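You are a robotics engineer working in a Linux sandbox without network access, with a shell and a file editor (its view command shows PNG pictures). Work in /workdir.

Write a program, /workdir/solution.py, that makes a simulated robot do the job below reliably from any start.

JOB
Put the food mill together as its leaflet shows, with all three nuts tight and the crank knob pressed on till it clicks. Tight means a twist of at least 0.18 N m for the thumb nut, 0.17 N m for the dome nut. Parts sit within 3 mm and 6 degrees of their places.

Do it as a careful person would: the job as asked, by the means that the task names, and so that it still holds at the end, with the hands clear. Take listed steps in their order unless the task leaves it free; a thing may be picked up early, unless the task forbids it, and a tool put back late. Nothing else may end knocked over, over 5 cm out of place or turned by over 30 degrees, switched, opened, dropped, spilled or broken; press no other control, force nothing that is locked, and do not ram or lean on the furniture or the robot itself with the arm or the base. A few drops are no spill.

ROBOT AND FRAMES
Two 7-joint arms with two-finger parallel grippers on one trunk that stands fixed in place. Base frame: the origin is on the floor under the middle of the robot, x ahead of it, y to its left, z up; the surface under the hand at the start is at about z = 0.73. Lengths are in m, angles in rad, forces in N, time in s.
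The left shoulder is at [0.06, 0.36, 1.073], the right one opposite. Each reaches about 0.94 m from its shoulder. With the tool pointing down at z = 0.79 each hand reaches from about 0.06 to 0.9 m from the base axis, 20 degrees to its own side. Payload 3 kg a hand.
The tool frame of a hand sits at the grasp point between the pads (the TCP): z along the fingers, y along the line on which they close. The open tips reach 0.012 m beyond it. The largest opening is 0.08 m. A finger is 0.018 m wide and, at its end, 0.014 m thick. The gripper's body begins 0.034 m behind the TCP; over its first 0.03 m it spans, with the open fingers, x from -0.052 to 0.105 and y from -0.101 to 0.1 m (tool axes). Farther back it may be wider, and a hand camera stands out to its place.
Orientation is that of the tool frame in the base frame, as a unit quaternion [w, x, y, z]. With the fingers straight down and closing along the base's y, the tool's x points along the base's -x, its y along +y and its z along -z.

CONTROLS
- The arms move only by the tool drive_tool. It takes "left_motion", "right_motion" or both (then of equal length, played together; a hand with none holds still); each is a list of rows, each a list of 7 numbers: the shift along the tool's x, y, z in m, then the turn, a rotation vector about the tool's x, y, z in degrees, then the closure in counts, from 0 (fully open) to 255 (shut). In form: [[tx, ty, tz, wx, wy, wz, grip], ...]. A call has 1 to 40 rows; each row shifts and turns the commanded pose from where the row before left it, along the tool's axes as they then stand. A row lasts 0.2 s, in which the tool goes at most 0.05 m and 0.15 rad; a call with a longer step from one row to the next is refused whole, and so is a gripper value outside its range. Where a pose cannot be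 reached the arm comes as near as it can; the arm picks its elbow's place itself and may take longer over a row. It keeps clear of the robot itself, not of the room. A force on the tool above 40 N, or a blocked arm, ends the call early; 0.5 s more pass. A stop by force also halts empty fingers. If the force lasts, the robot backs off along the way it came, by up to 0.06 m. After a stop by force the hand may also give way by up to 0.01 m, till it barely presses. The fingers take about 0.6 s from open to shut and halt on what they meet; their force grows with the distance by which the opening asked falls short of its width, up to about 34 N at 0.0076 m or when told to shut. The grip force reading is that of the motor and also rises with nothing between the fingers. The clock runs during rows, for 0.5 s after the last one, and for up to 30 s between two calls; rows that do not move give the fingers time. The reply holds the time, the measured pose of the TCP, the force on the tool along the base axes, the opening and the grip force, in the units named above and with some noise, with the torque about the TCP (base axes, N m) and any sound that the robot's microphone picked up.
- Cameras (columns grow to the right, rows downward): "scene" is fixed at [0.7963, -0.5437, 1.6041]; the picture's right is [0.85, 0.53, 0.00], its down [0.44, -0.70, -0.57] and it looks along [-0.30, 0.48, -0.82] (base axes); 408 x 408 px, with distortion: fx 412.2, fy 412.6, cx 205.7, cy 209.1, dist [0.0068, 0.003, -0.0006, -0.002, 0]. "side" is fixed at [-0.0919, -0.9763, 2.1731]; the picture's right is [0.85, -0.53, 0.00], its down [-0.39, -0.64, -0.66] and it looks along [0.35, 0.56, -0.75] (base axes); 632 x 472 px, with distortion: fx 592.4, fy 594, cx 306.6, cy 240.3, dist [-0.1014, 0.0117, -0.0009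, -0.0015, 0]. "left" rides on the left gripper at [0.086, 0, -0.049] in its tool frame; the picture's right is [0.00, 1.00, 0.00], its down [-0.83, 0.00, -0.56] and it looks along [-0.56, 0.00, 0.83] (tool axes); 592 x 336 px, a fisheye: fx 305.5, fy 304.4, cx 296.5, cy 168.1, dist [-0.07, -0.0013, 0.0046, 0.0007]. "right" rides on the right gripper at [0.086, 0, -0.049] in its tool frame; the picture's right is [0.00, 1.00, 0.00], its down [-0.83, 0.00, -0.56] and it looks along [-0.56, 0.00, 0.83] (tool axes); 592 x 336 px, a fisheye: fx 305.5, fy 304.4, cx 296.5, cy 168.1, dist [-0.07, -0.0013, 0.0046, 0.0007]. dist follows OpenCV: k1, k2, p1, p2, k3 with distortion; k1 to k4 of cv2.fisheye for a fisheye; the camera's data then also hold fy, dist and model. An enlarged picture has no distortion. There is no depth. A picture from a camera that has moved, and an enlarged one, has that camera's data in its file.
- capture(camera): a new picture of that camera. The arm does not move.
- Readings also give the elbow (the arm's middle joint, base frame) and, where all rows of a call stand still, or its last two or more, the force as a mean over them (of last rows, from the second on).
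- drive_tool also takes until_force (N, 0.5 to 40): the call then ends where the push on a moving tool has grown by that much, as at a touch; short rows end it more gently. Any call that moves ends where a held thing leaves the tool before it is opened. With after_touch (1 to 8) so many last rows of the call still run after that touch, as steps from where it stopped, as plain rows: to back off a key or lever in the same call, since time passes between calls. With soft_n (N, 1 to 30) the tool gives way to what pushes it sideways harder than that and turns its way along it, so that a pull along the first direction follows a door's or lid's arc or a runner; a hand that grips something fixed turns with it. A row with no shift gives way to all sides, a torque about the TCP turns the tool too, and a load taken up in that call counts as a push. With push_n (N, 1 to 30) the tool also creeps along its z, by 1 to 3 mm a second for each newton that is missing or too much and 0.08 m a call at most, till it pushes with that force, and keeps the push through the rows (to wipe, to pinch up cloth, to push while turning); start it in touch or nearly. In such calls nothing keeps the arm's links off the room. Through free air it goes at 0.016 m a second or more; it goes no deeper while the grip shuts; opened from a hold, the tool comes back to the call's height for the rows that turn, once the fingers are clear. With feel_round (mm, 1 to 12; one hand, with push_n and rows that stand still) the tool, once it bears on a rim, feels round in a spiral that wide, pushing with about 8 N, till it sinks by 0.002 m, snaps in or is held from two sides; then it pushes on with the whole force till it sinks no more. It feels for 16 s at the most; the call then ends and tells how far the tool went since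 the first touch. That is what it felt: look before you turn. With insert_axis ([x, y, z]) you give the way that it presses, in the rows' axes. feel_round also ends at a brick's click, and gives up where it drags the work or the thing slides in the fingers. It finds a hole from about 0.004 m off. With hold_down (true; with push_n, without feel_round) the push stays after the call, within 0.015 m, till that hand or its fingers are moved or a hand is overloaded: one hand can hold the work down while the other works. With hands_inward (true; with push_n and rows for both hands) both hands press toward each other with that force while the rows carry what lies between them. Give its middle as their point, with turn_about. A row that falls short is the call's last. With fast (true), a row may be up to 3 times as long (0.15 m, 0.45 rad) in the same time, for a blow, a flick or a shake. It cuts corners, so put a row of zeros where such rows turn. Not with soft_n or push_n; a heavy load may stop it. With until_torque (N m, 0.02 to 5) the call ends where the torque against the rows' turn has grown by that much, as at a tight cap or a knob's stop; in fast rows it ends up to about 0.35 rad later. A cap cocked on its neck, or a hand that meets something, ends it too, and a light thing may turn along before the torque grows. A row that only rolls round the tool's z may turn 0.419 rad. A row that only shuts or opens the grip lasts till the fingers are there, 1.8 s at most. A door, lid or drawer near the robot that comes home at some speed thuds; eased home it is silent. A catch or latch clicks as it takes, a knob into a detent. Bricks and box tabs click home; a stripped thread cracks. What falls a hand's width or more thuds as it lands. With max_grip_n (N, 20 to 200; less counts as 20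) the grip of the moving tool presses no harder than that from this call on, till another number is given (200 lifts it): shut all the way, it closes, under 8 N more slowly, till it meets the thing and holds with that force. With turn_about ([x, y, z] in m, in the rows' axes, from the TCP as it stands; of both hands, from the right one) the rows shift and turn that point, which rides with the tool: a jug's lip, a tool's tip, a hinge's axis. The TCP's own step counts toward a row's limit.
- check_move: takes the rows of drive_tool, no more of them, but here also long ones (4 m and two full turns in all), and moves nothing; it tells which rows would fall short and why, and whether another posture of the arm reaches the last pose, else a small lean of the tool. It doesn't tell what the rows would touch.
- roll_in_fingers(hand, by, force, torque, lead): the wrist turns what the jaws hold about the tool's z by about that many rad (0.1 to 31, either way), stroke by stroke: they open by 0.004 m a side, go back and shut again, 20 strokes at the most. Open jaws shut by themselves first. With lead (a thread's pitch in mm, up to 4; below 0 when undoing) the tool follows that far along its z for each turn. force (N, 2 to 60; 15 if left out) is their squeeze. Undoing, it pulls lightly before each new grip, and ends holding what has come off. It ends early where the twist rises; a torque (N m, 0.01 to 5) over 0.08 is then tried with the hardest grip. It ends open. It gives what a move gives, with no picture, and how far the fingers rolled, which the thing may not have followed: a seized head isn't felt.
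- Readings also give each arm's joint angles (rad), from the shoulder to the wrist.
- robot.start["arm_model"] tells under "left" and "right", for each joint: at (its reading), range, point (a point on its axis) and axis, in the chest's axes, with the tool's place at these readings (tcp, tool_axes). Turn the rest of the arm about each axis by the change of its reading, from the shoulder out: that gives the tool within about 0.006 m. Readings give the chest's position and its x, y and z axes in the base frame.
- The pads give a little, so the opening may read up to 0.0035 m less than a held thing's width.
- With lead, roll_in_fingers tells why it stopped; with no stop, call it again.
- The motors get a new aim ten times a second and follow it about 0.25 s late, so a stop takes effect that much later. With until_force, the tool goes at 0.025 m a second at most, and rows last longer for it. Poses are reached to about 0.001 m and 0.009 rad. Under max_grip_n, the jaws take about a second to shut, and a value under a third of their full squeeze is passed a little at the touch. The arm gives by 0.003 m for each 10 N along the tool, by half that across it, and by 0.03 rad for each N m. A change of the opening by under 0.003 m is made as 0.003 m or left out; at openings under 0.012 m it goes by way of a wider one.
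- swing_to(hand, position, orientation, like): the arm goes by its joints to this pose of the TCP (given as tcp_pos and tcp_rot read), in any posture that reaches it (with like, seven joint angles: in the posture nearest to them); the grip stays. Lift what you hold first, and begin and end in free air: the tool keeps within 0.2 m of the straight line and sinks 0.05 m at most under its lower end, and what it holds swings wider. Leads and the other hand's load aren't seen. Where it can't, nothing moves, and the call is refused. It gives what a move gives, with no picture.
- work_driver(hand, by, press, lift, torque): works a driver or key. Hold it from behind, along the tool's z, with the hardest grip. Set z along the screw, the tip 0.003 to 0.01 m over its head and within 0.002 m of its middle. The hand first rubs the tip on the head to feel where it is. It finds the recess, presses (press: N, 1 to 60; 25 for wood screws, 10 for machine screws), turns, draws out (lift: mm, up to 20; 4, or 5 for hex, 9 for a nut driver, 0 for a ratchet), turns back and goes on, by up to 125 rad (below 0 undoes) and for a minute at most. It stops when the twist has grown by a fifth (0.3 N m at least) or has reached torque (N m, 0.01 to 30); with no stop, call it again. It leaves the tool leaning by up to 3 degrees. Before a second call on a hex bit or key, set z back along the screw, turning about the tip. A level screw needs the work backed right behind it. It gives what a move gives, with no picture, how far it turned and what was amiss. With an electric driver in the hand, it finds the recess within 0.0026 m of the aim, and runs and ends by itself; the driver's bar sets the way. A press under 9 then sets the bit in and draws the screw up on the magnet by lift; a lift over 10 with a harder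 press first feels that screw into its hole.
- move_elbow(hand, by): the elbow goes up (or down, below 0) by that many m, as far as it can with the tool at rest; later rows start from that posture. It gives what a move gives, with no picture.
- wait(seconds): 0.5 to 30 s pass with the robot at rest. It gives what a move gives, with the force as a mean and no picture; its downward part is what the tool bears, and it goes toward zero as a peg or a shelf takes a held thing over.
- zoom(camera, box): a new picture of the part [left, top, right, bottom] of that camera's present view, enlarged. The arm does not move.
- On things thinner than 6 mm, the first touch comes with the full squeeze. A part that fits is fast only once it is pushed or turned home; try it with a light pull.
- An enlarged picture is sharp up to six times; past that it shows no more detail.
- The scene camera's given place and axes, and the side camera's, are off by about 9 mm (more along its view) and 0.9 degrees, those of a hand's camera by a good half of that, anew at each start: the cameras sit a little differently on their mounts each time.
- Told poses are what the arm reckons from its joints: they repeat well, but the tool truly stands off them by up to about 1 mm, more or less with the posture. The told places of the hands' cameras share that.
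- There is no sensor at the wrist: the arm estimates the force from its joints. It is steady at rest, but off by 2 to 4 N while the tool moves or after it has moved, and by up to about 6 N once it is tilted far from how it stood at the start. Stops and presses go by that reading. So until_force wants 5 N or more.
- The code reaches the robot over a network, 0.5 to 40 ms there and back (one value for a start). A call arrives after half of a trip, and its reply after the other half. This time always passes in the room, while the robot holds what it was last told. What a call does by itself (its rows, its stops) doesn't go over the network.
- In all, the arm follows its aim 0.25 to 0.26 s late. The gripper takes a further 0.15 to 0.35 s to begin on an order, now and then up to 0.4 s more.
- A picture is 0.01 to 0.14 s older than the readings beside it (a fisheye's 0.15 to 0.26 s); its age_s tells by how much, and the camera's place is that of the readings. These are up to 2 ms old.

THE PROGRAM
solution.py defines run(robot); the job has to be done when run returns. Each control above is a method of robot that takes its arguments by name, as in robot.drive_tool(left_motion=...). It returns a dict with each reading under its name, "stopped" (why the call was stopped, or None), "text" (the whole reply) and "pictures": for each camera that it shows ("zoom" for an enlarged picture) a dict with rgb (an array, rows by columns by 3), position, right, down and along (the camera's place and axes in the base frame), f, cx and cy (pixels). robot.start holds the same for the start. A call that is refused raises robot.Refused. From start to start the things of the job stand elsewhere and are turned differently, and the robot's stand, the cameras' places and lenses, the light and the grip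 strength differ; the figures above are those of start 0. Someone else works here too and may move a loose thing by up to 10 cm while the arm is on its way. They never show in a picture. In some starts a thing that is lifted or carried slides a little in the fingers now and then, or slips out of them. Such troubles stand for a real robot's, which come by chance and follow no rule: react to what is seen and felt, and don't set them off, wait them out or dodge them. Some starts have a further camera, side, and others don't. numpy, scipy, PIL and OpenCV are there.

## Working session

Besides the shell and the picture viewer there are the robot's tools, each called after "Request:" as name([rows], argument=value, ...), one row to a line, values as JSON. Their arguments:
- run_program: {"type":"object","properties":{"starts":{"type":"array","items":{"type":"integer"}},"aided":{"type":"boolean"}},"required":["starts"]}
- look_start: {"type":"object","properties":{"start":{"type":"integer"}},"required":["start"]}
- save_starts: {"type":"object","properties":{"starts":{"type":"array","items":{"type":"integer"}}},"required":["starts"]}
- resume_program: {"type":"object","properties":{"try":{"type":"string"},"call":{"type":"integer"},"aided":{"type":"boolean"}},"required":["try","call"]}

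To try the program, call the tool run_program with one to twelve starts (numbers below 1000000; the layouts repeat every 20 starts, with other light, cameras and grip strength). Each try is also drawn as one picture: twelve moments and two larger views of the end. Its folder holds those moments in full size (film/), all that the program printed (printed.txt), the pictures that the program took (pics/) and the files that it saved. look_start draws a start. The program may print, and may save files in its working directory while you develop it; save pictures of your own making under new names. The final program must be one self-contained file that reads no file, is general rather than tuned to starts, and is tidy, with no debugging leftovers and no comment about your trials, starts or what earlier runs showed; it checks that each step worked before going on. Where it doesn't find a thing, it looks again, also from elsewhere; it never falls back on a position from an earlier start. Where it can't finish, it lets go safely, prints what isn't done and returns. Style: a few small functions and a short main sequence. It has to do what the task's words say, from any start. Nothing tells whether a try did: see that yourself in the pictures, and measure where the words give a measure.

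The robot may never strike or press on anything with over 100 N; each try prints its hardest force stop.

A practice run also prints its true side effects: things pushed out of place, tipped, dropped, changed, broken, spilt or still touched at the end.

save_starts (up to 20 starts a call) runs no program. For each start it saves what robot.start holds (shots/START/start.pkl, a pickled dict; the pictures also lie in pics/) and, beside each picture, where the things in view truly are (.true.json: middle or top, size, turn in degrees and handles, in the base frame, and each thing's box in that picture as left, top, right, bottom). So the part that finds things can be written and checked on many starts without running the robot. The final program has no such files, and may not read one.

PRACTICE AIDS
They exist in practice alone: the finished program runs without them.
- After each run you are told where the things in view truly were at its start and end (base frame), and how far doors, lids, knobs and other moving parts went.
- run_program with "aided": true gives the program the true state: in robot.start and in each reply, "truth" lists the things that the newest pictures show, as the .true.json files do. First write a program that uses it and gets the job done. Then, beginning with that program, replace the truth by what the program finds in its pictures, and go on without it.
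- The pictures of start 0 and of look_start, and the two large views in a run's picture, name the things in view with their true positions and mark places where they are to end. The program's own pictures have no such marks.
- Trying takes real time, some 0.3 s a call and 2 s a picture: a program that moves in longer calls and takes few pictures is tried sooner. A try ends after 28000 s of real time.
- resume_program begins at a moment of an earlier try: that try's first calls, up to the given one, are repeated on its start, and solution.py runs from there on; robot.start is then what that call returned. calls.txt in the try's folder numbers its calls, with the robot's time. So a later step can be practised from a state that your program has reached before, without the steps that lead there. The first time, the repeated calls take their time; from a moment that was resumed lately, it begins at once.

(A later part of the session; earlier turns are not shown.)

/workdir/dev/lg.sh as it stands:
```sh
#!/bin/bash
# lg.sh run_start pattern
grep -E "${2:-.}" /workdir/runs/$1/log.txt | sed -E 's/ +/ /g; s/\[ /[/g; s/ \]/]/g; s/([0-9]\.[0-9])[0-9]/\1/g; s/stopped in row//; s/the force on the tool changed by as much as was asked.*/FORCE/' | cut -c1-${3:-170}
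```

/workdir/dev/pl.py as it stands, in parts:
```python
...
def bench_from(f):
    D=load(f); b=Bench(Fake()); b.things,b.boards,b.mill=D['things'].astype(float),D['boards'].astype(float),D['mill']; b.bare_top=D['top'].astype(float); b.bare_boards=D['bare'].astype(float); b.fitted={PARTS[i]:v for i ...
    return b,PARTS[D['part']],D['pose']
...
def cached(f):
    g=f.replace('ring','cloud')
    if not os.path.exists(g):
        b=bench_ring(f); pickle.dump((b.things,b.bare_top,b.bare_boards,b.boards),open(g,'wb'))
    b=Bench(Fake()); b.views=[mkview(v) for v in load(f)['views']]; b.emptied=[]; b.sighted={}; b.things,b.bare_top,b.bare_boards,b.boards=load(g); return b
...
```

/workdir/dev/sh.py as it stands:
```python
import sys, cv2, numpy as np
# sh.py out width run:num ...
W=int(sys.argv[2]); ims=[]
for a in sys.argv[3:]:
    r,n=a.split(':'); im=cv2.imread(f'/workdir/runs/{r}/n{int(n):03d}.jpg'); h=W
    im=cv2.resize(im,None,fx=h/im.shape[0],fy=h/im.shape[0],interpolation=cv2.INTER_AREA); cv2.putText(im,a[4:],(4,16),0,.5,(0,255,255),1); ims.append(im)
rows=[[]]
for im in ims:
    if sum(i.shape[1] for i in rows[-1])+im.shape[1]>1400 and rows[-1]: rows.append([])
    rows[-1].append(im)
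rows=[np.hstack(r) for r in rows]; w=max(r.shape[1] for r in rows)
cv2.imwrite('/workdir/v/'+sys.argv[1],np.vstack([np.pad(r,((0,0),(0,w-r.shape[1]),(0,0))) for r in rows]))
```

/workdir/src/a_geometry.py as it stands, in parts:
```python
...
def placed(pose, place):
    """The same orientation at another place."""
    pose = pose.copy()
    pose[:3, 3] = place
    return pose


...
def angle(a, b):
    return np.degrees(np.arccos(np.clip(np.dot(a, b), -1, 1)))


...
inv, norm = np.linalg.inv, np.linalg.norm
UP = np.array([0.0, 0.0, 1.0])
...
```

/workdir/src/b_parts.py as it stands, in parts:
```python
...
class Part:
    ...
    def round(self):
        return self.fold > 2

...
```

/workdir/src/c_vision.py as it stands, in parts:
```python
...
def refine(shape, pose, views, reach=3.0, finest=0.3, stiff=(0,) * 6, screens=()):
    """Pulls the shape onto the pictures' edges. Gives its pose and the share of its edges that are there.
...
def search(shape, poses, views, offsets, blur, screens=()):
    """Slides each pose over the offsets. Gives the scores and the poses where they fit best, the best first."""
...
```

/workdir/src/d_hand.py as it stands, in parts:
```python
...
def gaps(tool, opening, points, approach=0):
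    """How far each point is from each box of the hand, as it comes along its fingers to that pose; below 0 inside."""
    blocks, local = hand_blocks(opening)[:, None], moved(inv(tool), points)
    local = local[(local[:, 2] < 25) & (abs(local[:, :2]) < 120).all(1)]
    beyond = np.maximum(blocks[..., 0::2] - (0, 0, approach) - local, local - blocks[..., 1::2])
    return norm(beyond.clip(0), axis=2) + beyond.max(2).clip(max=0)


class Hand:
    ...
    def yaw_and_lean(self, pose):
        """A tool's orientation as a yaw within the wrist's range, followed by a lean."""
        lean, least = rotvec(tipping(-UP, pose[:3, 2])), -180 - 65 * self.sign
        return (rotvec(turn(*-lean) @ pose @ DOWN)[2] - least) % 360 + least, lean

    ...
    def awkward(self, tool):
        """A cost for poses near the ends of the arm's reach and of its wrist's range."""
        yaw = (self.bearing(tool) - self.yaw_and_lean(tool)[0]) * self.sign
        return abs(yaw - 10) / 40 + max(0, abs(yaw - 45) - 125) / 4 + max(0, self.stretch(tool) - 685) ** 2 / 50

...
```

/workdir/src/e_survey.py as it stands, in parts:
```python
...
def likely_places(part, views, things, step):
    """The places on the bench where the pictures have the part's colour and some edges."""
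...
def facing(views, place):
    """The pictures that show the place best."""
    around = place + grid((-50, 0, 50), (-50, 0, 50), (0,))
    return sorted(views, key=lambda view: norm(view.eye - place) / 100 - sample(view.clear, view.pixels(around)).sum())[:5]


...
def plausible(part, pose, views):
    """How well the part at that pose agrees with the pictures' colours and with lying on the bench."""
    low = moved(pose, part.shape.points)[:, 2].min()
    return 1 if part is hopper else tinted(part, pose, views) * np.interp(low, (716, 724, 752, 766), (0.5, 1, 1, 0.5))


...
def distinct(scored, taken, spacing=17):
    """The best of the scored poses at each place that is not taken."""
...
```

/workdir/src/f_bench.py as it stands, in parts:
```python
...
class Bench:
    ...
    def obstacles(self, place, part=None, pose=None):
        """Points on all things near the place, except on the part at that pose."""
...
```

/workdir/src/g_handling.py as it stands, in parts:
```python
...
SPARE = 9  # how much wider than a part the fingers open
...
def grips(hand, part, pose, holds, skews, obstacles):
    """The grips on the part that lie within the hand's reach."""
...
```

View /workdir/v/a.png

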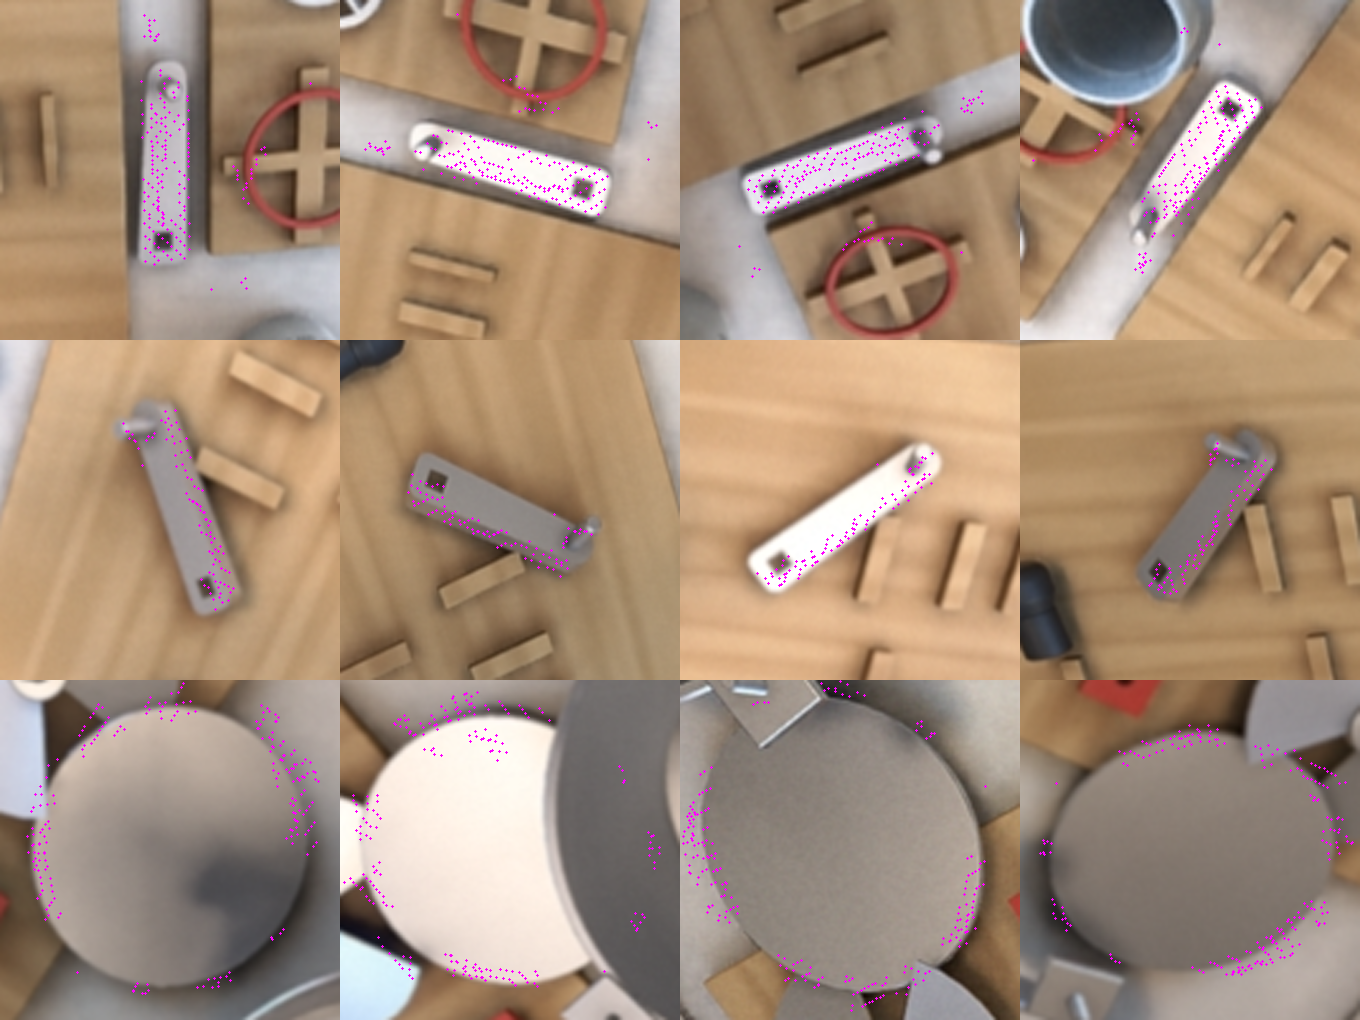

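```bash
cd /workdir/dev && cat > t33.py <<'E'
from pl import *
part=crank_arm
for f,c in [('/workdir/runs/022_start46/ring068.pkl',(426,313,745)),('/workdir/runs/022_start50/ring065.pkl',(389,71,758)),('/workdir/runs/022_start46/ring001.pkl',(426,313,745)),('/workdir/runs/022_start50/ring001.pkl',(389,71,758))]:
    b=cached(f); c=np.array(c,float); views=b.views; t=time.process_time()
    step = 3.5 + part.shape.radius / 25
    places = likely_places(part, views, b.things, step)
    print(f,len(places),'near',(norm(places-c,axis=1)<10).sum(), 'at back',(places[:,0]>720).sum())
    tiles, rough = places[:, :2] // 110, []
    for tile_ in np.unique(tiles, axis=0):
        some = places[(tiles == tile_).all(1)]; middle = some.mean(0)
        rough += search(part.shape, [placed(sketch, middle) for sketch in part.sketches], facing(views, middle), some - middle, 0.5 * step)
    print(len(rough),time.process_time()-t); sc={id(p):s for s,p in rough}
    for i,p in enumerate(distinct(rough,[])[:90]):
        if i<24 or norm(p[:3,3]-c)<25:
            q,sh=refine(part.shape,p,facing(views,p[:3,3]),step,.8)
            print(i,round(float(sc[id(p)]),2),p[:3,3].round(),round(angle(UP,p[:3,2])),round(float(sh),2),round(float(plausible(part,q,views)),2),'<<<' if norm(p[:3,3]-c)<25 else '')
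E
OMP_NUM_THREADS=1 OPENBLAS_NUM_THREADS=1 python t33.py
```

```text
/workdir/runs/022_start46/ring068.pkl 14755 near 21 at back 3368
1944 13.529139741
0 0.51 [593.  -9. 740.] 90 0.51 1.0 
1 0.5 [556.   2. 740.] 90 0.51 0.8 
2 0.48 [418.   2. 740.] 90 0.52 0.84 
3 0.48 [ 620. -360.  758.] 90 0.53 1.0 
4 0.46 [535.   2. 740.] 90 0.55 0.84 
5 0.46 [705.  12. 740.] 90 0.51 1.0 
6 0.45 [753. 443. 740.] 90 0.58 1.0 
7 0.44 [348. 321. 740.] 90 0.46 0.98 
8 0.43 [ 620. -328.  767.] 90 0.48 1.0 
9 0.42 [423. 310. 740.] 0 0.56 1.0 <<<
10 0.42 [753. 257. 740.] 90 0.58 1.0 
11 0.42 [ 620. -381.  758.] 90 0.41 0.98 
12 0.42 [ 359. -286.  740.] 90 0.44 0.89 
13 0.41 [753. 214. 740.] 90 0.57 1.0 
14 0.41 [ 694. -312.  740.] 90 0.5 1.0 
15 0.41 [753. 369. 740.] 90 0.62 1.0 
16 0.4 [444.  -9. 740.] 90 0.48 1.0 
17 0.39 [657.  44. 740.] 90 0.35 1.0 
18 0.39 [ 380. -286.  749.] 90 0.56 0.62 
19 0.38 [705. -94. 740.] 90 0.51 0.97 
20 0.38 [306. 427. 749.] 90 0.45 1.0 
21 0.38 [742. 273. 740.] 90 0.43 1.0 
22 0.37 [ 694. -286.  740.] 90 0.46 1.0 
23 0.36 [316. 108. 740.] 90 0.4 0.84 
32 0.34 [444. 310. 740.] 0 0.46 1.0 <<<
82 0.21 [428. 332. 740.] 90 0.37 0.64 <<<
/workdir/runs/022_start50/ring065.pkl 13893 near 10 at back 3500
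1908 12.995693402999997
0 0.51 [391.  71. 749.] 0 0.52 1.0 <<<
1 0.48 [753. 108. 740.] 90 0.59 1.0 
2 0.47 [359. 220. 740.] 90 0.47 1.0 
3 0.47 [ 370. -110.  740.] 90 0.47 1.0 
4 0.45 [316.  34. 740.] 90 0.41 0.92 
5 0.44 [747. 337. 740.] 90 0.66 1.0 
6 0.43 [ 620. -440.  758.] 90 0.53 1.0 
7 0.42 [753. 268. 740.] 90 0.6 1.0 
8 0.41 [747. 422. 740.] 90 0.51 1.0 
9 0.4 [306. 321. 749.] 90 0.47 0.98 
10 0.39 [747. 443. 740.] 90 0.46 1.0 
11 0.39 [ 598. -110.  740.] 90 0.42 1.0 
12 0.38 [396. 209. 740.] 0 0.42 0.91 
13 0.38 [753. 140. 740.] 90 0.54 1.0 
14 0.38 [ 694. -105.  740.] 90 0.46 1.0 
15 0.38 [ 673. -419.  740.] 90 0.56 0.88 
16 0.38 [ 460. -110.  740.] 90 0.42 1.0 
17 0.38 [ 678. -350.  740.] 90 0.54 1.0 
18 0.37 [ 689. -211.  740.] 90 0.56 0.91 
19 0.36 [ 519. -105.  749.] 90 0.38 1.0 
20 0.36 [311. 278. 758.] 90 0.43 0.97 
21 0.36 [449. -14. 758.] 0 0.54 0.59 
22 0.35 [284. 294. 740.] 0 0.38 1.0 
23 0.35 [ 364. -387.  740.] 90 0.4 0.77 
board [480.32 150.43 739.22]/[-0.  0.  0.] 0.674287510370942
/workdir/runs/022_start46/ring001.pkl 18262 near 21 at back 3369
2088 15.555189913
0 0.5 [577.  -9. 740.] 90 0.55 1.0 
1 0.47 [ 620. -350.  758.] 90 0.52 1.0 
2 0.47 [418.   2. 740.] 90 0.51 0.83 
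3 0.46 [705.  12. 740.] 90 0.57 0.99 
4 0.46 [753. 443. 740.] 90 0.61 1.0 
5 0.46 [444.   2. 740.] 90 0.45 0.83 
6 0.45 [652.  71. 740.] 90 0.4 1.0 
7 0.45 [657. 108. 740.] 90 0.42 1.0 
8 0.44 [ 620. -328.  767.] 90 0.51 1.0 
9 0.43 [359. 321. 740.] 90 0.48 0.96 
10 0.43 [428. 310. 740.] 0 0.59 0.76 <<<
11 0.42 [646. 209. 740.] 90 0.47 0.91 
12 0.42 [753. 273. 740.] 90 0.64 1.0 
13 0.42 [753. 214. 740.] 90 0.57 1.0 
14 0.41 [519.  92. 767.] 90 0.43 0.44 
15 0.41 [753. 374. 740.] 90 0.6 1.0 
16 0.41 [ 359. -286.  740.] 90 0.4 0.89 
17 0.41 [652. 151. 740.] 90 0.39 1.0 
18 0.4 [ 694. -312.  740.] 90 0.54 1.0 
19 0.38 [753. 252. 740.] 90 0.51 1.0 
20 0.38 [747. 342. 740.] 90 0.44 0.51 
21 0.38 [306. 422. 749.] 90 0.45 1.0 
22 0.37 [306. 449. 749.] 90 0.43 1.0 
23 0.37 [705. -94. 740.] 90 0.52 1.0 
85 0.26 [444. 321. 740.] 90 0.39 0.5 <<<
board [481.5   50.11 739.53]/[-0.  0.  0.] 0.6454562704008505
/workdir/runs/022_start50/ring001.pkl 16673 near 10 at back 3593
2016 14.723989874000004
0 0.51 [391.  71. 749.] 0 0.54 1.0 <<<
1 0.48 [375. 220. 740.] 90 0.5 1.0 
2 0.45 [753. 108. 740.] 90 0.57 1.0 
3 0.44 [316.  50. 740.] 90 0.53 0.89 
4 0.44 [646. 145. 740.] 90 0.53 1.0 
5 0.44 [348. 230. 740.] 90 0.46 0.7 
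6 0.43 [747. 337. 740.] 90 0.68 1.0 
7 0.43 [ 364. -110.  740.] 90 0.44 1.0 
8 0.43 [753. 268. 740.] 90 0.59 1.0 
9 0.42 [742. 422. 740.] 90 0.49 1.0 
10 0.42 [ 598. -110.  740.] 90 0.4 1.0 
11 0.42 [646. 113. 749.] 90 0.4 0.97 
12 0.42 [ 620. -440.  758.] 90 0.55 1.0 
13 0.41 [513. 108. 749.] 90 0.58 0.58 
14 0.4 [747. 443. 740.] 90 0.54 1.0 
15 0.39 [306. 326. 749.] 90 0.49 0.97 
16 0.39 [753. 172. 740.] 90 0.5 1.0 
17 0.38 [753. 145. 740.] 90 0.56 1.0 
18 0.38 [551. -99. 740.] 90 0.35 0.86 
19 0.38 [ 476. -110.  740.] 90 0.43 1.0 
20 0.37 [ 678. -339.  740.] 90 0.51 1.0 
21 0.37 [ 700. -105.  740.] 90 0.49 0.71 
22 0.37 [ 673. -419.  740.] 90 0.48 1.0 
23 0.36 [ 689. -211.  740.] 90 0.55 0.88 
```

```bash
cd /workdir && grep -H "left the tool\|slipped" runs/02*/log.txt runs/019*/log.txt | sed -E 's/ +/ /g' | cut -c1-150 | grep -v TROUBLE; grep -H "TROUBLE.*slipped" runs/02*/log.txt runs/019*/log.txt | cut -c1-100; python dev/sh.py a.png 340 022_start46:66 022_start46:67 022_start50:63 022_start50:64
```

```text
runs/020_start1/log.txt:[1228] stopped right [415. 225.5 791.8]/[-107. 144.3 -0.2] stopped in row 5 (right hand): the held thing left the tool; the co
runs/020_start10/log.txt:[427] stopped right [410. -16.4 916.5]/[ -3.9 150.4 0.9] stopped in row 4 (right hand): the held thing left the tool; the com
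runs/021_start20/log.txt:[716] stopped right [460.8 40.8 955. ]/[ 2.5 162.2 -0.3] stopped in row 11 (right hand): the held thing left the tool; the co
runs/021_start20/log.txt:[1267] stopped right [536.1 57.8 955.5]/[-146. 105. 0.4] stopped in row 8 (right hand): the held thing left the tool; the com
runs/021_start30/log.txt:[276] stopped right [483.1 14.9 955.2]/[-127. 127. 0.2] stopped in row 8 (right hand): the held thing left the tool; the comm
runs/021_start30/log.txt:[554] stopped right [ 492. 24.6 1141. ]/[ -92.7 -144.5 -7.9] stopped in row 14 (right hand): the held thing left the tool; th
runs/021_start30/log.txt:[917] stopped right [ 499.3 -347.4 1088.7]/[ 100.5 -148.6 5. ] stopped in row 7 (right hand): the held thing left the tool; t
runs/021_start30/log.txt:[1045] stopped right [513. 16.5 954.5]/[-106.3 117.3 -55.4] stopped in row 22 (right hand): the held thing left the tool; the
runs/021_start30/log.txt:[1518] stopped right [ 473.4 -9. 1141. ]/[ -70. -157.4 -5.5] stopped in row 10 (right hand): the held thing left the tool; th
runs/021_start33/log.txt:[474] stopped right [ 451.3 -290.1 1014.3]/[-10.2 178.2 -6.4] stopped in row 5 (right hand): the held thing left the tool; th
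runs/022_start49/log.txt:[144] stopped left [718.4 201.3 927.3]/[ 26. 173.2 -1.1] stopped in row 5 (left hand): the held thing left the tool; the comm
runs/022_start49/log.txt:[188] stopped left [ 656.4 -113.4 954.5]/[ 70.8 160.6 -3.7] stopped in row 15 (left hand): the held thing left the tool; the 
runs/022_start55/log.txt:[152] stopped left [667.8 138.8 954.9]/[ -45.1 -173.8 -0.4] stopped in row 7 (left hand): the held thing left the tool; the c
runs/019_start2/log.txt:[596] stopped right [563.8 -52.3 954.8]/[-47. 172.4 -1.6] stopped in row 12 (right hand): the held thing left the tool; the co
runs/020_start1/log.txt:[1228] TROUBLE the crank arm has slipped out of the fingers
runs/020_start10/log.txt:[427] TROUBLE the crank knob has slipped out of the fingers
runs/021_start20/log.txt:[716] TROUBLE the thumb nut has slipped out of the fingers
runs/021_start20/log.txt:[1267] TROUBLE the crank arm has slipped out of the fingers
runs/021_start30/log.txt:[276] TROUBLE the cross bar has slipped out of the fingers
runs/021_start30/log.txt:[554] TROUBLE the thumb nut has slipped out of the fingers
runs/021_start30/log.txt:[917] TROUBLE the thumb nut has slipped out of the fingers
runs/021_start30/log.txt:[1045] TROUBLE the thumb nut has slipped out of the fingers
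runs/021_start30/log.txt:[1518] TROUBLE the thumb nut has slipped out of the fingers
runs/021_start33/log.txt:[474] TROUBLE the thumb nut has slipped out of the fingers
runs/022_start49/log.txt:[144] TROUBLE the sieve disc has slipped out of the fingers
runs/022_start49/log.txt:[188] TROUBLE the sieve disc has slipped out of the fingers
runs/022_start55/log.txt:[152] TROUBLE the sieve disc has slipped out of the fingers
```

View /workdir/v/a.png

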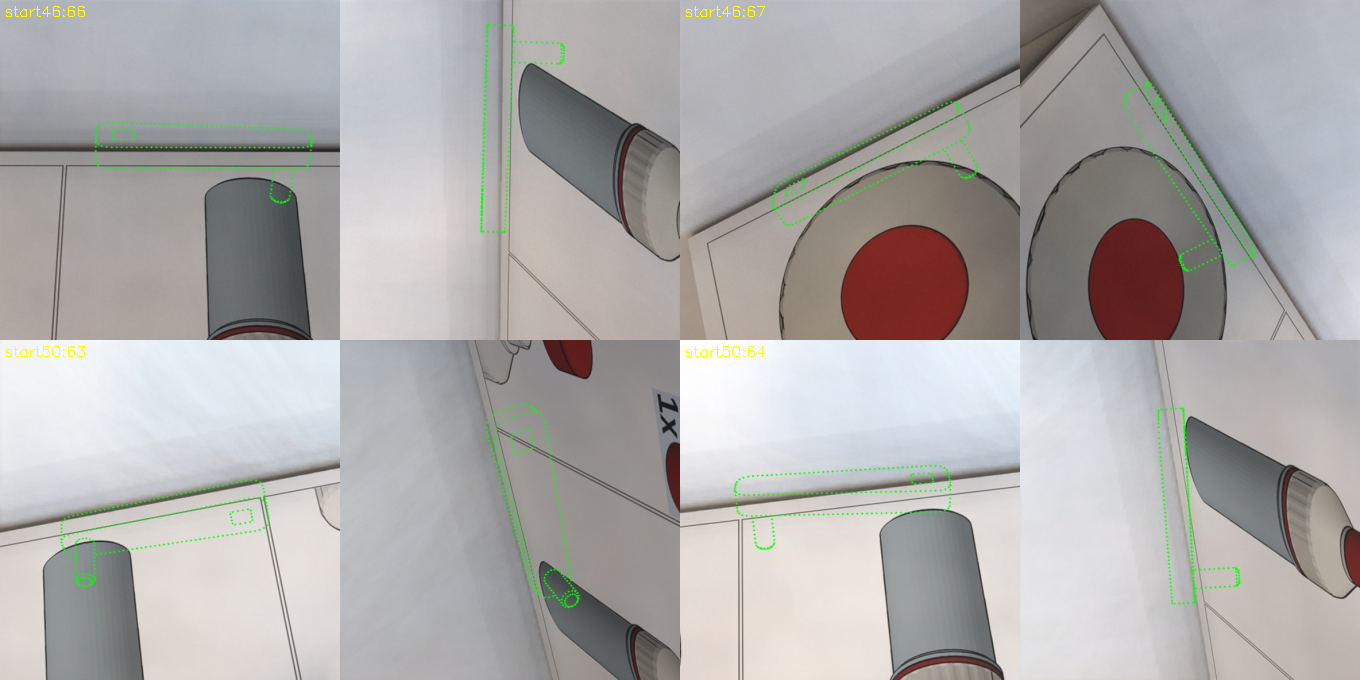

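```bash
cd /workdir && for s in 50 57 44; do echo == $s; dev/lg.sh 022_start$s "." 190 | grep -B6 -A6 "TROUBLE the fingers met something on the way to the thumb" | cut -c1-190; done; for s in 46 55 44; do echo == $s; dev/lg.sh 022_start$s "." 190 | grep -B3 -A4 "has been moved" | cut -c1-190; done
```

```text
== 50
[438] inspect thumb nut [294.7 172.4 736.7]/[-1.9 0.8 136.5] 0.7 tilt 1.6 [294.1 170.4 735.9]/[-2.1 -2. -12.8] #35
[438] plan fit right 30.5 30.3 0 25.5 (211.5 [-1.1 -1.1 0.]) 0
[438] planned 36 6.5
[452] pregrasp thumb nut [294.7 172.4 736.8]/[-2. -0.2 151.2] 0.8 [-0.0 0.0 0.1] [-0.6 -0. -0.3] #37
[457] stopped right [294.1 172.8 751.6]/[171.8 48.4 1.3]  11 (right hand): FORCE
[457] at grasp [-0.2 -0.1 -5.7]/[-0.1 -0. 0.1]
[457] TROUBLE the fingers met something on the way to the thumb nut
[472] inspect thumb nut [294.6 172.3 737.2]/[-1.5 0.7 131.9] 0.8 tilt 1.3 [294.7 172.4 736.7]/[-1.9 0.8 136.5] #38
[472] plan fit right 29.9 29.7 0 25.5 (26.9 [-0.9 -0.8 0.]) 0
[472] planned 39 5.3
[485] pregrasp thumb nut [294.4 172.3 737.1]/[0.2 1.9 138.3] 0.7 [-0.1 -0.0 -0.0] [-0.5 -0.1 0.5] #40
[491] stopped right [294.3 172.8 751.9]/[-41.6 174.5 -1.8]  12 (right hand): FORCE
[491] at grasp [-0.1 0.1 -5.7]/[-0. 0.1 0.1]
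[491] TROUBLE the fingers met something on the way to the thumb nut
[503] inspect thumb nut [294.6 172.4 737.1]/[-0.5 1.6 37.7] 0.8 tilt 1.6 [294.6 172.3 737.2]/[-1.5 0.7 131.9] #41
[503] plan fit right 41.3 41.1 0 25.5 (7.6 [-1.0 1.3 0.]) 0
[503] planned 42 5.2
[514] pregrasp thumb nut [294.4 172.4 737.0]/[-0.6 1.1 -0.6] 0.8 [-0.2 0. -0.0] [-1.3 -0.1 1.0] #43
[520] at grasp [-0.2 0.3 -0.7]/[-0. 0.1 -0.]
[523] in hand thumb nut [295.2 172.6 765.7]/[-0.5 0.6 37.7] 0.9 [-0.9 0.3 0.7]/[-0.2 -1. -0.] 24.4 #44
== 57
[735] inspect thumb nut [454.9 210.5 737.0]/[-0.8 1.4 60.4] 0.8 tilt 1.5 [455.5 210.8 734.8]/[-4.1 -4.1 29.2] #43
[735] plan lay right 66.5 23.5 -18 25.5 (105.2 [16.0 5.5 0.]) 0
[735] planned 44 11.7
[755] pregrasp thumb nut [455.0 210.4 736.9]/[-1.2 1.2 62.6] 0.8 [0.1 -0.0 -0.1] [-0.0 0.1 -0.1] #45
[761] stopped right [456.3 207.1 753.4]/[-134.8 103.1 20.6]  13 (right hand): FORCE
[761] at grasp [-0.0 -0.0 -4.9]/[-0. 0.4 0.]
[761] TROUBLE the fingers met something on the way to the thumb nut
[774] inspect thumb nut [455.0 210.6 736.5]/[-1.4 1.3 92.7] 0.7 tilt 1.6 [454.9 210.5 737.0]/[-0.8 1.4 60.4] #46
[774] plan lay right 72.4 29.4 -18 25.5 (77.8 [15.9 -3.8 0.]) 0
[774] planned 47 12.6
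[793] pregrasp thumb nut [454.9 210.6 736.8]/[-0.9 1.4 103.6] 0.8 [-0.1 0.0 0.2] [0.2 1.0 -0.5] #48
[799] at grasp [0.2 0.2 -0.3]/[-0.1 0.1 0.3]
[803] in hand thumb nut [454.4 212.2 766.2]/[-0.5 0.3 92.7] 0.9 [-0.5 0.2 0.6]/[-0.2 -1.2 0.1] 25.0 #49
== 44
[826] inspect thumb nut [442.8 183.2 736.5]/[-1.2 1.3 81.8] 0.8 tilt 1.6 [443.1 182.8 734.6]/[-8.7 2.5 124.4] #48
[826] plan fit right 27.3 27.0 0 25.5 (141.8 [-1.6 0.2 0.]) 0
[826] planned 49 4.7
[836] pregrasp thumb nut [442.8 183.3 736.1]/[-1.7 0.8 42.7] 0.7 [0.0 0.1 -0.4] [1.1 -0.7 1.0] #50
[841] stopped right [442.6 184.1 752.1]/[168.9 -58.9 1.1]  11 (right hand): FORCE
[841] at grasp [-0.4 -0.0 -6.9]/[0.6 0.2 0.2]
[841] TROUBLE the fingers met something on the way to the thumb nut
[854] inspect thumb nut [442.8 183.2 736.2]/[-0.5 1.6 32.3] 0.7 tilt 1.6 [442.8 183.2 736.5]/[-1.2 1.3 81.8] #51
[854] plan fit right 29.6 29.3 0 25.5 (2.2 [-0.8 1.3 0.]) 0
[854] planned 52 5.1
[864] pregrasp thumb nut [442.8 183.2 736.3]/[0.5 1.3 51.1] 0.8 [-0.0 0.0 0.1] [-0.3 0.0 0.2] #53
[870] at grasp [-0.5 -0.1 0.7]/[-0.2 0.1 -0.]
[874] in hand thumb nut [443.6 183.0 766.5]/[0.1 0.5 32.3] 0.9 [-0.5 -0.3 0.1]/[-1.3 -0.8 -0.] 25.1 #54
== 46
[441] plan fit right 34.5 34.2 0 25.5 (-23.0 [-1.1 -0.8 0.]) 0
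[441] planned 36 7.2
[458] pregrasp thumb nut [342.8 286.0 747.0]/[-1.2 1. 109.1] 0.2 [-0.1 -0.0 0.0] [-6.8 0.9 7.9] #37
[458] TROUBLE the thumb nut has been moved
[472] inspect thumb nut [353.6 305.4 755.1]/[-43.5 41.4 85.1] 0.3 tilt 54.1 [343.0 286.1 747.]/[-1.5 0.8 127.] #38
[532] board [479.7 150.6 739.0]/[-0. -0. 0.] 0.8
[532] dump ring 39
[532] sightings thumb nut [(0.9, 364, 211, 745), (0.7, 295, 203, 740), (0.5, 719, -288, 765), (0.4, 475, -372, 738)]
== 55
[753] plan lay left 180.5 17.5 144 25.5 (-80.1 [-2.9 -8.6 0.]) 0
[753] planned 48 3.6
[762] pregrasp thumb nut [456.8 272.9 742.3]/[-100.8 117.9 32.7] 0.4 [-0.0 -0.0 0.0] [-1.8 10.7 10.5] #49
[762] TROUBLE the thumb nut has been moved
[782] inspect thumb nut [450.2 271.3 747.6]/[78.5 78.5 -62.8] 0.4 tilt 102.6 [456.8 272.9 742.2]/[-106.2 111. 30.9] #50
[842] board [579.7 101.3 738.9]/[-0. 0. 0.2] 0.8
[842] dump ring 51
[842] sightings thumb nut [(0.6, 427, 263, 735), (0.6, 543, 62, 752), (0.5, 519, 70, 749), (0.4, 574, -420, 741)]
== 44
[337] plan fit right 1.4 0.9 0 25 (20.1 [0.6 -0.1 0.]) 0
[337] planned 28 9.5
[357] pregrasp bearing bush [557.4 -58.7 746.3]/[0.5 0.5 -103.8] 0.2 [0. -0.0 0.0] [5.2 2.1 -7.1] #29
[357] TROUBLE the bearing bush has been moved
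[369] inspect bearing bush [572.0 -65.1 765.3]/[153.8 7.6 -87.7] 0.3 tilt 120.6 [557.4 -58.6 746.3]/[0.6 0.5 -99.8] #30
[430] board [628.0 51.4 739.0]/[-0. 0. -0.2] 0.8
[430] dump ring 31
[430] sightings bearing bush [(0.8, 608, -68, 747), (0.5, 562, 196, 742), (0.3, 453, -404, 769), (0.3, 464, 55, 740)]
```

```bash
cd /workdir/dev && cat > t34.py <<'E'
from pl import *
for f in ['022_start50/plan036','022_start44/plan049','022_start57/plan044']:
    b,part,pose=bench_from(f'/workdir/runs/{f}.pkl'); obs=b.obstacles(pose[:3,3],part,pose); hand=b.right
    print(f,pose[:3,3])
    near=obs[norm(obs[:,:2]-pose[:2,3],axis=1)<45]; isb=cKDTree(b.boards).query(near)[0]<.01
    print(' near: board',isb.sum(),'other',(~isb).sum(), near[~isb].round().tolist()[:12])
    for g in grips(hand,part,pose,part.holds,[0],obs):
        G=gaps(g.tool,g.width+SPARE,obs,50); margins=np.array([3]*6+[10]*5)[:,None]; C=((1-G/margins).clip(0)**2)
        print('  yaw %.0f z %.1f cost %.1f awk %.1f'%(hand.yaw_and_lean(g.tool)[0],g.tool[2,3],g.cost,hand.awkward(g.tool)),C.sum(1).round(),'min',G[:6].min().round(1)) if g.tool[2,3]<pose[2,3]+11 else 0
E
OMP_NUM_THREADS=1 OPENBLAS_NUM_THREADS=1 python t34.py
```

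```text
022_start50/plan036 [294.72 172.41 736.75]
 near: board 120 other 32 [[278.0, 162.0, 740.0], [280.0, 158.0, 740.0], [282.0, 188.0, 743.0], [286.0, 154.0, 740.0], [284.0, 156.0, 740.0], [284.0, 190.0, 743.0], [286.0, 192.0, 743.0], [288.0, 154.0, 740.0], [288.0, 192.0, 743.0], [290.0, 192.0, 746.0], [292.0, 150.0, 740.0], [292.0, 152.0, 740.0]]
  yaw 137 z 745.8 cost 80.5 awk 1.5 [14.  0.  0. 41.  0.  0. 23.  0.  0.  0.  0.] min -5.3
  yaw 152 z 745.8 cost 51.4 awk 1.9 [18.  0.  0. 31.  0.  0.  0.  0.  0.  0.  0.] min -5.5
  yaw 167 z 745.8 cost 47.9 awk 2.3 [21.  0.  0. 24.  0.  0.  0.  0.  0.  0.  0.] min -5.2
  yaw 182 z 745.8 cost 45.1 awk 2.6 [14.  0.  0. 27.  0.  0.  0.  0.  0.  0.  0.] min -5.1
  yaw 197 z 745.8 cost 35.9 awk 3.0 [ 3.  0.  0. 29.  0.  0.  0.  0.  0.  0.  0.] min -4.1
  yaw 212 z 745.8 cost 30.4 awk 3.4 [ 5.  0.  0. 21.  0.  0.  0.  0.  0.  0.  0.] min -3.8
  yaw 227 z 745.8 cost 41.0 awk 3.8 [25.  0.  0.  9.  0.  0.  2.  0.  0.  0.  0.] min -4.8
  yaw 242 z 745.8 cost 69.1 awk 5.5 [57.  0.  0.  2.  0.  0.  4.  0.  0.  0.  0.] min -5.2
  yaw -103 z 745.8 cost 110.3 awk 26.9 [69.  0.  0.  0.  0.  0. 13.  0.  0.  0.  0.] min -5.6
  yaw -88 z 745.8 cost 117.8 awk 22.8 [70.  0.  0.  0.  0.  0. 23.  0.  0.  0.  0.] min -5.8
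  yaw -73 z 745.8 cost 135.7 awk 18.7 [68.  0.  0.  3.  0.  0. 45.  0.  0.  0.  0.] min -5.5
  yaw -58 z 745.8 cost 141.5 awk 14.5 [61.  0.  0.  8.  0.  0. 57.  0.  0.  0.  0.] min -5.6
  yaw -43 z 745.8 cost 89.4 awk 10.4 [41.  0.  0. 14.  0.  0. 23.  0.  0.  0.  0.] min -5.3
  yaw -28 z 745.8 cost 56.0 awk 6.3 [31.  0.  0. 18.  0.  0.  0.  0.  0.  0.  0.] min -5.5
  yaw -13 z 745.8 cost 48.1 awk 2.2 [24.  0.  0. 21.  0.  0.  0.  0.  0.  0.  0.] min -5.2
  yaw 2 z 745.8 cost 45.2 awk 1.9 [27.  0.  0. 14.  0.  0.  0.  0.  1.  0.  0.] min -5.1
  yaw 17 z 745.8 cost 36.4 awk 1.5 [29.  0.  0.  3.  0.  0.  0.  0.  2.  0.  0.] min -4.1
  yaw 32 z 745.8 cost 30.8 awk 1.1 [21.  0.  0.  5.  0.  0.  0.  0.  3.  0.  0.] min -3.8
  yaw 47 z 745.8 cost 39.3 awk 0.7 [ 9.  0.  0. 25.  0.  0.  2.  0.  1.  0.  0.] min -4.8
  yaw 62 z 745.8 cost 64.0 awk 0.4 [ 2.  0.  0. 57.  0.  0.  4.  0.  0.  0.  0.] min -5.2
  yaw 77 z 745.8 cost 83.4 awk 0.0 [ 0.  0.  0. 69.  0.  0. 13.  0.  0.  0.  0.] min -5.6
  yaw 92 z 745.8 cost 95.4 awk 0.4 [ 0.  0.  0. 70.  0.  0. 23.  0.  0.  0.  0.] min -5.8
  yaw 107 z 745.8 cost 117.8 awk 0.8 [ 3.  0.  0. 68.  0.  0. 45.  0.  0.  0.  0.] min -5.5
  yaw 122 z 745.8 cost 128.1 awk 1.1 [ 8.  0.  0. 61.  0.  0. 57.  0.  0.  0.  0.] min -5.6
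022_start44/plan049 [442.81 183.28 736.59]
 near: board 115 other 18 [[430.0, 200.0, 740.0], [432.0, 200.0, 743.0], [434.0, 204.0, 743.0], [436.0, 202.0, 740.0], [438.0, 204.0, 740.0], [440.0, 204.0, 740.0], [444.0, 204.0, 740.0], [450.0, 146.0, 740.0], [450.0, 148.0, 740.0], [450.0, 202.0, 740.0], [448.0, 204.0, 740.0], [452.0, 140.0, 740.0]]
  yaw 82 z 745.6 cost 88.3 awk 0.4 [ 0.  0.  0. 88.  0.  0.  0.  0.  0.  0.  0.] min -6.4
  yaw 97 z 745.6 cost 87.8 awk 0.8 [ 0.  0.  0. 87.  0.  0.  0.  0.  0.  0.  0.] min -6.5
  yaw 112 z 745.6 cost 86.5 awk 1.2 [ 0.  0.  0. 85.  0.  0.  0.  0.  0.  0.  0.] min -5.6
  yaw 127 z 745.6 cost 55.2 awk 1.5 [ 0.  0.  0. 53.  0.  0.  0.  0.  0.  0.  0.] min -5.9
  yaw 142 z 745.6 cost 27.0 awk 1.9 [ 0.  0.  0. 24.  0.  0.  0.  0.  0.  0.  0.] min -4.0
  yaw 157 z 745.6 cost 31.6 awk 2.3 [ 0.  0.  0. 28.  0.  0.  0.  0.  0.  0.  0.] min -5.3
  yaw 172 z 745.6 cost 30.3 awk 2.7 [ 0.  0.  0. 27.  0.  0.  0.  0.  0.  0.  0.] min -3.9
  yaw 187 z 745.6 cost 29.6 awk 3.0 [ 1.  0.  0. 25.  0.  0.  0.  0.  0.  0.  0.] min -3.8
  yaw 202 z 745.6 cost 33.9 awk 3.4 [ 2.  0.  0. 28.  0.  0.  0.  0.  0.  0.  0.] min -5.1
  yaw 217 z 745.6 cost 44.9 awk 3.8 [22.  0.  0. 18.  0.  0.  0.  0.  0.  0.  0.] min -3.8
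  yaw 232 z 745.6 cost 80.0 awk 5.9 [67.  0.  0.  7.  0.  0.  0.  0.  0.  0.  0.] min -5.6
  yaw -113 z 745.6 cost 116.1 awk 26.5 [89.  0.  0.  0.  0.  0.  0.  0.  0.  0.  0.] min -6.2
  yaw -98 z 745.6 cost 110.3 awk 22.3 [88.  0.  0.  0.  0.  0.  0.  0.  0.  0.  0.] min -6.4
  yaw -83 z 745.6 cost 105.2 awk 18.2 [87.  0.  0.  0.  0.  0.  0.  0.  0.  0.  0.] min -6.5
  yaw -68 z 745.6 cost 99.4 awk 14.1 [85.  0.  0.  0.  0.  0.  0.  0.  0.  0.  0.] min -5.6
  yaw -53 z 745.6 cost 63.6 awk 10.0 [53.  0.  0.  0.  0.  0.  0.  0.  0.  0.  0.] min -5.9
  yaw -38 z 745.6 cost 30.9 awk 5.8 [24.  0.  0.  0.  0.  0.  0.  0.  0.  0.  0.] min -4.0
  yaw -23 z 745.6 cost 31.5 awk 2.2 [28.  0.  0.  0.  0.  0.  0.  0.  0.  0.  0.] min -5.3
  yaw -8 z 745.6 cost 29.5 awk 1.8 [27.  0.  0.  0.  0.  0.  0.  0.  0.  0.  0.] min -3.9
  yaw 7 z 745.6 cost 28.0 awk 1.5 [25.  0.  0.  1.  0.  0.  0.  0.  0.  0.  0.] min -3.8
  yaw 22 z 745.6 cost 31.6 awk 1.1 [28.  0.  0.  2.  0.  0.  0.  0.  0.  0.  0.] min -5.1
  yaw 37 z 745.6 cost 41.8 awk 0.7 [18.  0.  0. 22.  0.  0.  0.  0.  0.  0.  0.] min -3.8
  yaw 52 z 745.6 cost 74.5 awk 0.3 [ 7.  0.  0. 67.  0.  0.  0.  0.  0.  0.  0.] min -5.6
  yaw 67 z 745.6 cost 89.6 awk 0.0 [ 0.  0.  0. 89.  0.  0.  0.  0.  0.  0.  0.] min -6.2
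022_start57/plan044 [454.96 210.5  737.07]
 near: board 165 other 167 [[412.0, 210.0, 740.0], [412.0, 212.0, 740.0], [416.0, 210.0, 743.0], [416.0, 212.0, 740.0], [434.0, 208.0, 740.0], [432.0, 246.0, 740.0], [436.0, 216.0, 743.0], [440.0, 224.0, 743.0], [444.0, 228.0, 740.0], [446.0, 232.0, 740.0], [448.0, 230.0, 740.0], [448.0, 232.0, 740.0]]
  yaw 60 z 746.1 cost 574.3 awk 0.1 [  7.   0.   0.  35.   0.   0.   0. 488.   0.   0. 134.] min -5.0
  yaw 75 z 746.1 cost 524.5 awk 0.3 [  6.   0.   0.  16.   0.   0.   0. 442.   0.   0. 141.] min -5.6
  yaw 90 z 746.1 cost 402.0 awk 0.6 [  8.   0.   0.  18.   0.   0.   1. 232.   0.   0. 185.] min -6.3
  yaw 105 z 746.1 cost 296.6 awk 1.0 [ 10.   0.   0.   4.   0.   0.  60.  92.   0.   0. 167.] min -3.7
  yaw 120 z 746.1 cost 699.7 awk 1.4 [ 37.   0.   0.   4.   1.  12. 548.   1.   0.   0. 159.] min -4.5
  yaw 135 z 746.1 cost 2243.4 awk 1.8 [  68.    0.    0.   14.    5.  123. 2033.    0.    0.    0.  166.] min -5.3
  yaw 150 z 746.1 cost 2721.7 awk 2.1 [  70.    0.    0.   21.   26.  301. 2482.    0.    0.    0.  134.] min -7.2
  yaw 165 z 746.1 cost 2403.0 awk 2.5 [  69.    0.    0.   21.   27.  265. 2170.    0.    0.    0.  141.] min -6.8
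  yaw 180 z 746.1 cost 1712.2 awk 2.9 [  69.    0.    0.   22.    5.   59. 1477.    0.    0.    0.  185.] min -5.3
  yaw 195 z 746.1 cost 572.9 awk 3.3 [ 69.   0.   0.  34.   0.   0. 336.   0.   0.   0. 167.] min -5.8
  yaw 210 z 746.1 cost 289.3 awk 3.6 [ 72.   0.   0.  27.   0.   0.  25.   0.   2.  14. 159.] min -5.8
  yaw 225 z 746.1 cost 565.3 awk 4.0 [ 70.   0.   0.  11.   0.   0.   0.   0. 123. 265. 166.] min -5.7
  yaw 240 z 746.1 cost 699.2 awk 8.1 [ 35.   0.   0.   7.   0.   0.   0.   0. 417. 218. 134.] min -5.0
  yaw -105 z 746.1 cost 641.5 awk 24.2 [ 16.   0.   0.   6.   0.   0.   0.   0. 380. 160. 141.] min -5.6
  yaw -90 z 746.1 cost 448.1 awk 20.1 [ 18.   0.   0.   8.   0.   0.   1.   0.  76. 177. 185.] min -6.3
  yaw -75 z 746.1 cost 241.8 awk 16.0 [  4.   0.   0.  10.   0.   0.  60.   0.   0.   4. 167.] min -3.7
  yaw -60 z 746.1 cost 709.7 awk 11.9 [  4.   1.  12.  37.   0.   0. 548.   0.   0.   0. 159.] min -4.5
  yaw -45 z 746.1 cost 2249.4 awk 7.7 [  14.    5.  123.   68.    0.    0. 2033.    0.    0.    0.  166.] min -5.3
  yaw -30 z 746.1 cost 2723.2 awk 3.6 [  21.   26.  301.   70.    0.    0. 2482.    0.    0.    0.  134.] min -7.2
  yaw -15 z 746.1 cost 2402.5 awk 2.0 [  21.   27.  265.   69.    0.    0. 2170.    0.    0.    0.  141.] min -6.8
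  yaw 0 z 746.1 cost 1710.9 awk 1.6 [  22.    5.   59.   69.    0.    0. 1477.    0.    0.    0.  185.] min -5.3
  yaw 15 z 746.1 cost 576.3 awk 1.2 [ 34.   0.   0.  69.   0.   0. 336.   9.   0.   0. 167.] min -5.8
  yaw 30 z 746.1 cost 393.6 awk 0.9 [ 27.   0.   0.  72.   0.   0.  25. 152.   0.   0. 159.] min -5.8
  yaw 45 z 746.1 cost 536.2 awk 0.5 [ 11.   0.   0.  70.   0.   0.   0. 349.   0.   0. 166.] min -5.7
```

```bash
cd /workdir && python - <<'E'
import sys; sys.path.insert(0,'/workdir/dev')
from ed import *
import inspect as I; print(I.getsource(sub))
E
cat dev/t15.py; cat dev/t16.py
```

```text
def sub(f, a, b, n=1):
    f='/workdir/src/'+f if not f.startswith('/') else f
    s=open(f).read(); assert s.count(a)>=1, (f,a); s=s.replace(a,b) if n==0 else s.replace(a,b,n); open(f,'w').write(s)

from pl import *
import re
names={p.name:p for p in PARTS}; rng=np.random.default_rng(0)
def centre(V):
    A=sum(np.eye(3)-np.outer(d,d) for d in D(V)); return np.linalg.solve(A,sum((np.eye(3)-np.outer(d,d))@v.eye for d,v in zip(D(V),V)))
def D(V): return [unit(v.camera[:3,:3]@np.r_[(np.array(v.rgb.shape[1::-1])/2-v.middle)/v.focal,1]) for v in V]
cases=[('021_start35',n) for n in (76,78,83,85,66)]
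for d in sorted(glob.glob('/workdir/runs/02[01]*')):
    for l in open(d+'/log.txt'):
        m=re.match(r'\[\d+\] inspect .* (0\.\d\d) tilt (\S+) #(\d+)',l)
        if m and float(m[1])>.6 and rng.random()<(.5 if float(m[2])>10 else .12): cases.append((d[14:],int(m[3])))
for r,n in cases:
    d=load(f'/workdir/runs/{r}/n{n:03d}.pkl'); V=[mkview(v) for v in d['views']]; part=names[d['args'][1]]; old=d['args'][2]
    guess=placed(np.eye(4) if part.round else turn(z=rng.normal()*3)@old,centre(V)+rng.normal(size=3)*4)
    t=time.process_time(); pose,share=fit_near(part,guess,V,())
    bad=apart(pose,old)>1.2 or angle(pose[:3,2],old[:3,2])>5
    print(*((r,n,part.name,pose[:3,3].round(),round(angle(UP,pose[:3,2])),round(share,2),'was',old[:3,3].round(),round(d['args'][3],2),'\n') if bad else (f'{part.name[-4:]}:{time.process_time()-t:.0f}s',)),end=' ')
from pl import *
def go(run,ring,pl,pose=None):
    b=cached(f'/workdir/runs/{run}/ring{ring:03d}.pkl'); o,part,p=bench_from(f'/workdir/runs/{run}/plan{pl:03d}.pkl'); b.mill,b.fitted=o.mill,o.fitted
    if pose is not None: p=pose
    t=time.process_time(); g,goal=plan(b,part,p); print('  t',round(time.process_time()-t,1), g.tool[:3,3])
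    if goal is None: T=lay_poses(b,g)[0]; note('  lay',T,T@g.held,angle(UP,(T@g.held)[:3,2]))
go('021_start26',72,68,shift(564.4,49.2,749.6)@turn(-26.5,-115,115)); go('021_start35',1,39); go('021_start26',1,68)
b=cached('/workdir/runs/021_start26/ring072.pkl'); o,_,_=bench_from('/workdir/runs/021_start26/plan068.pkl'); b.mill=o.mill; b.fitted={hopper:np.eye(4),sieve_disc:sieve_disc.seat}
for yaw in (0,90,180,270):
    p=turn(z=yaw)@turn(y=118); p=placed(p,(400,60,740-moved(p,ROTOR.points)[:,2].min())); g,goal=plan(b,paddle_rotor,p); T=lay_poses(b,g)[0]; note('  lay',T,T@g.held,angle(UP,(T@g.held)[:3,2]))
```

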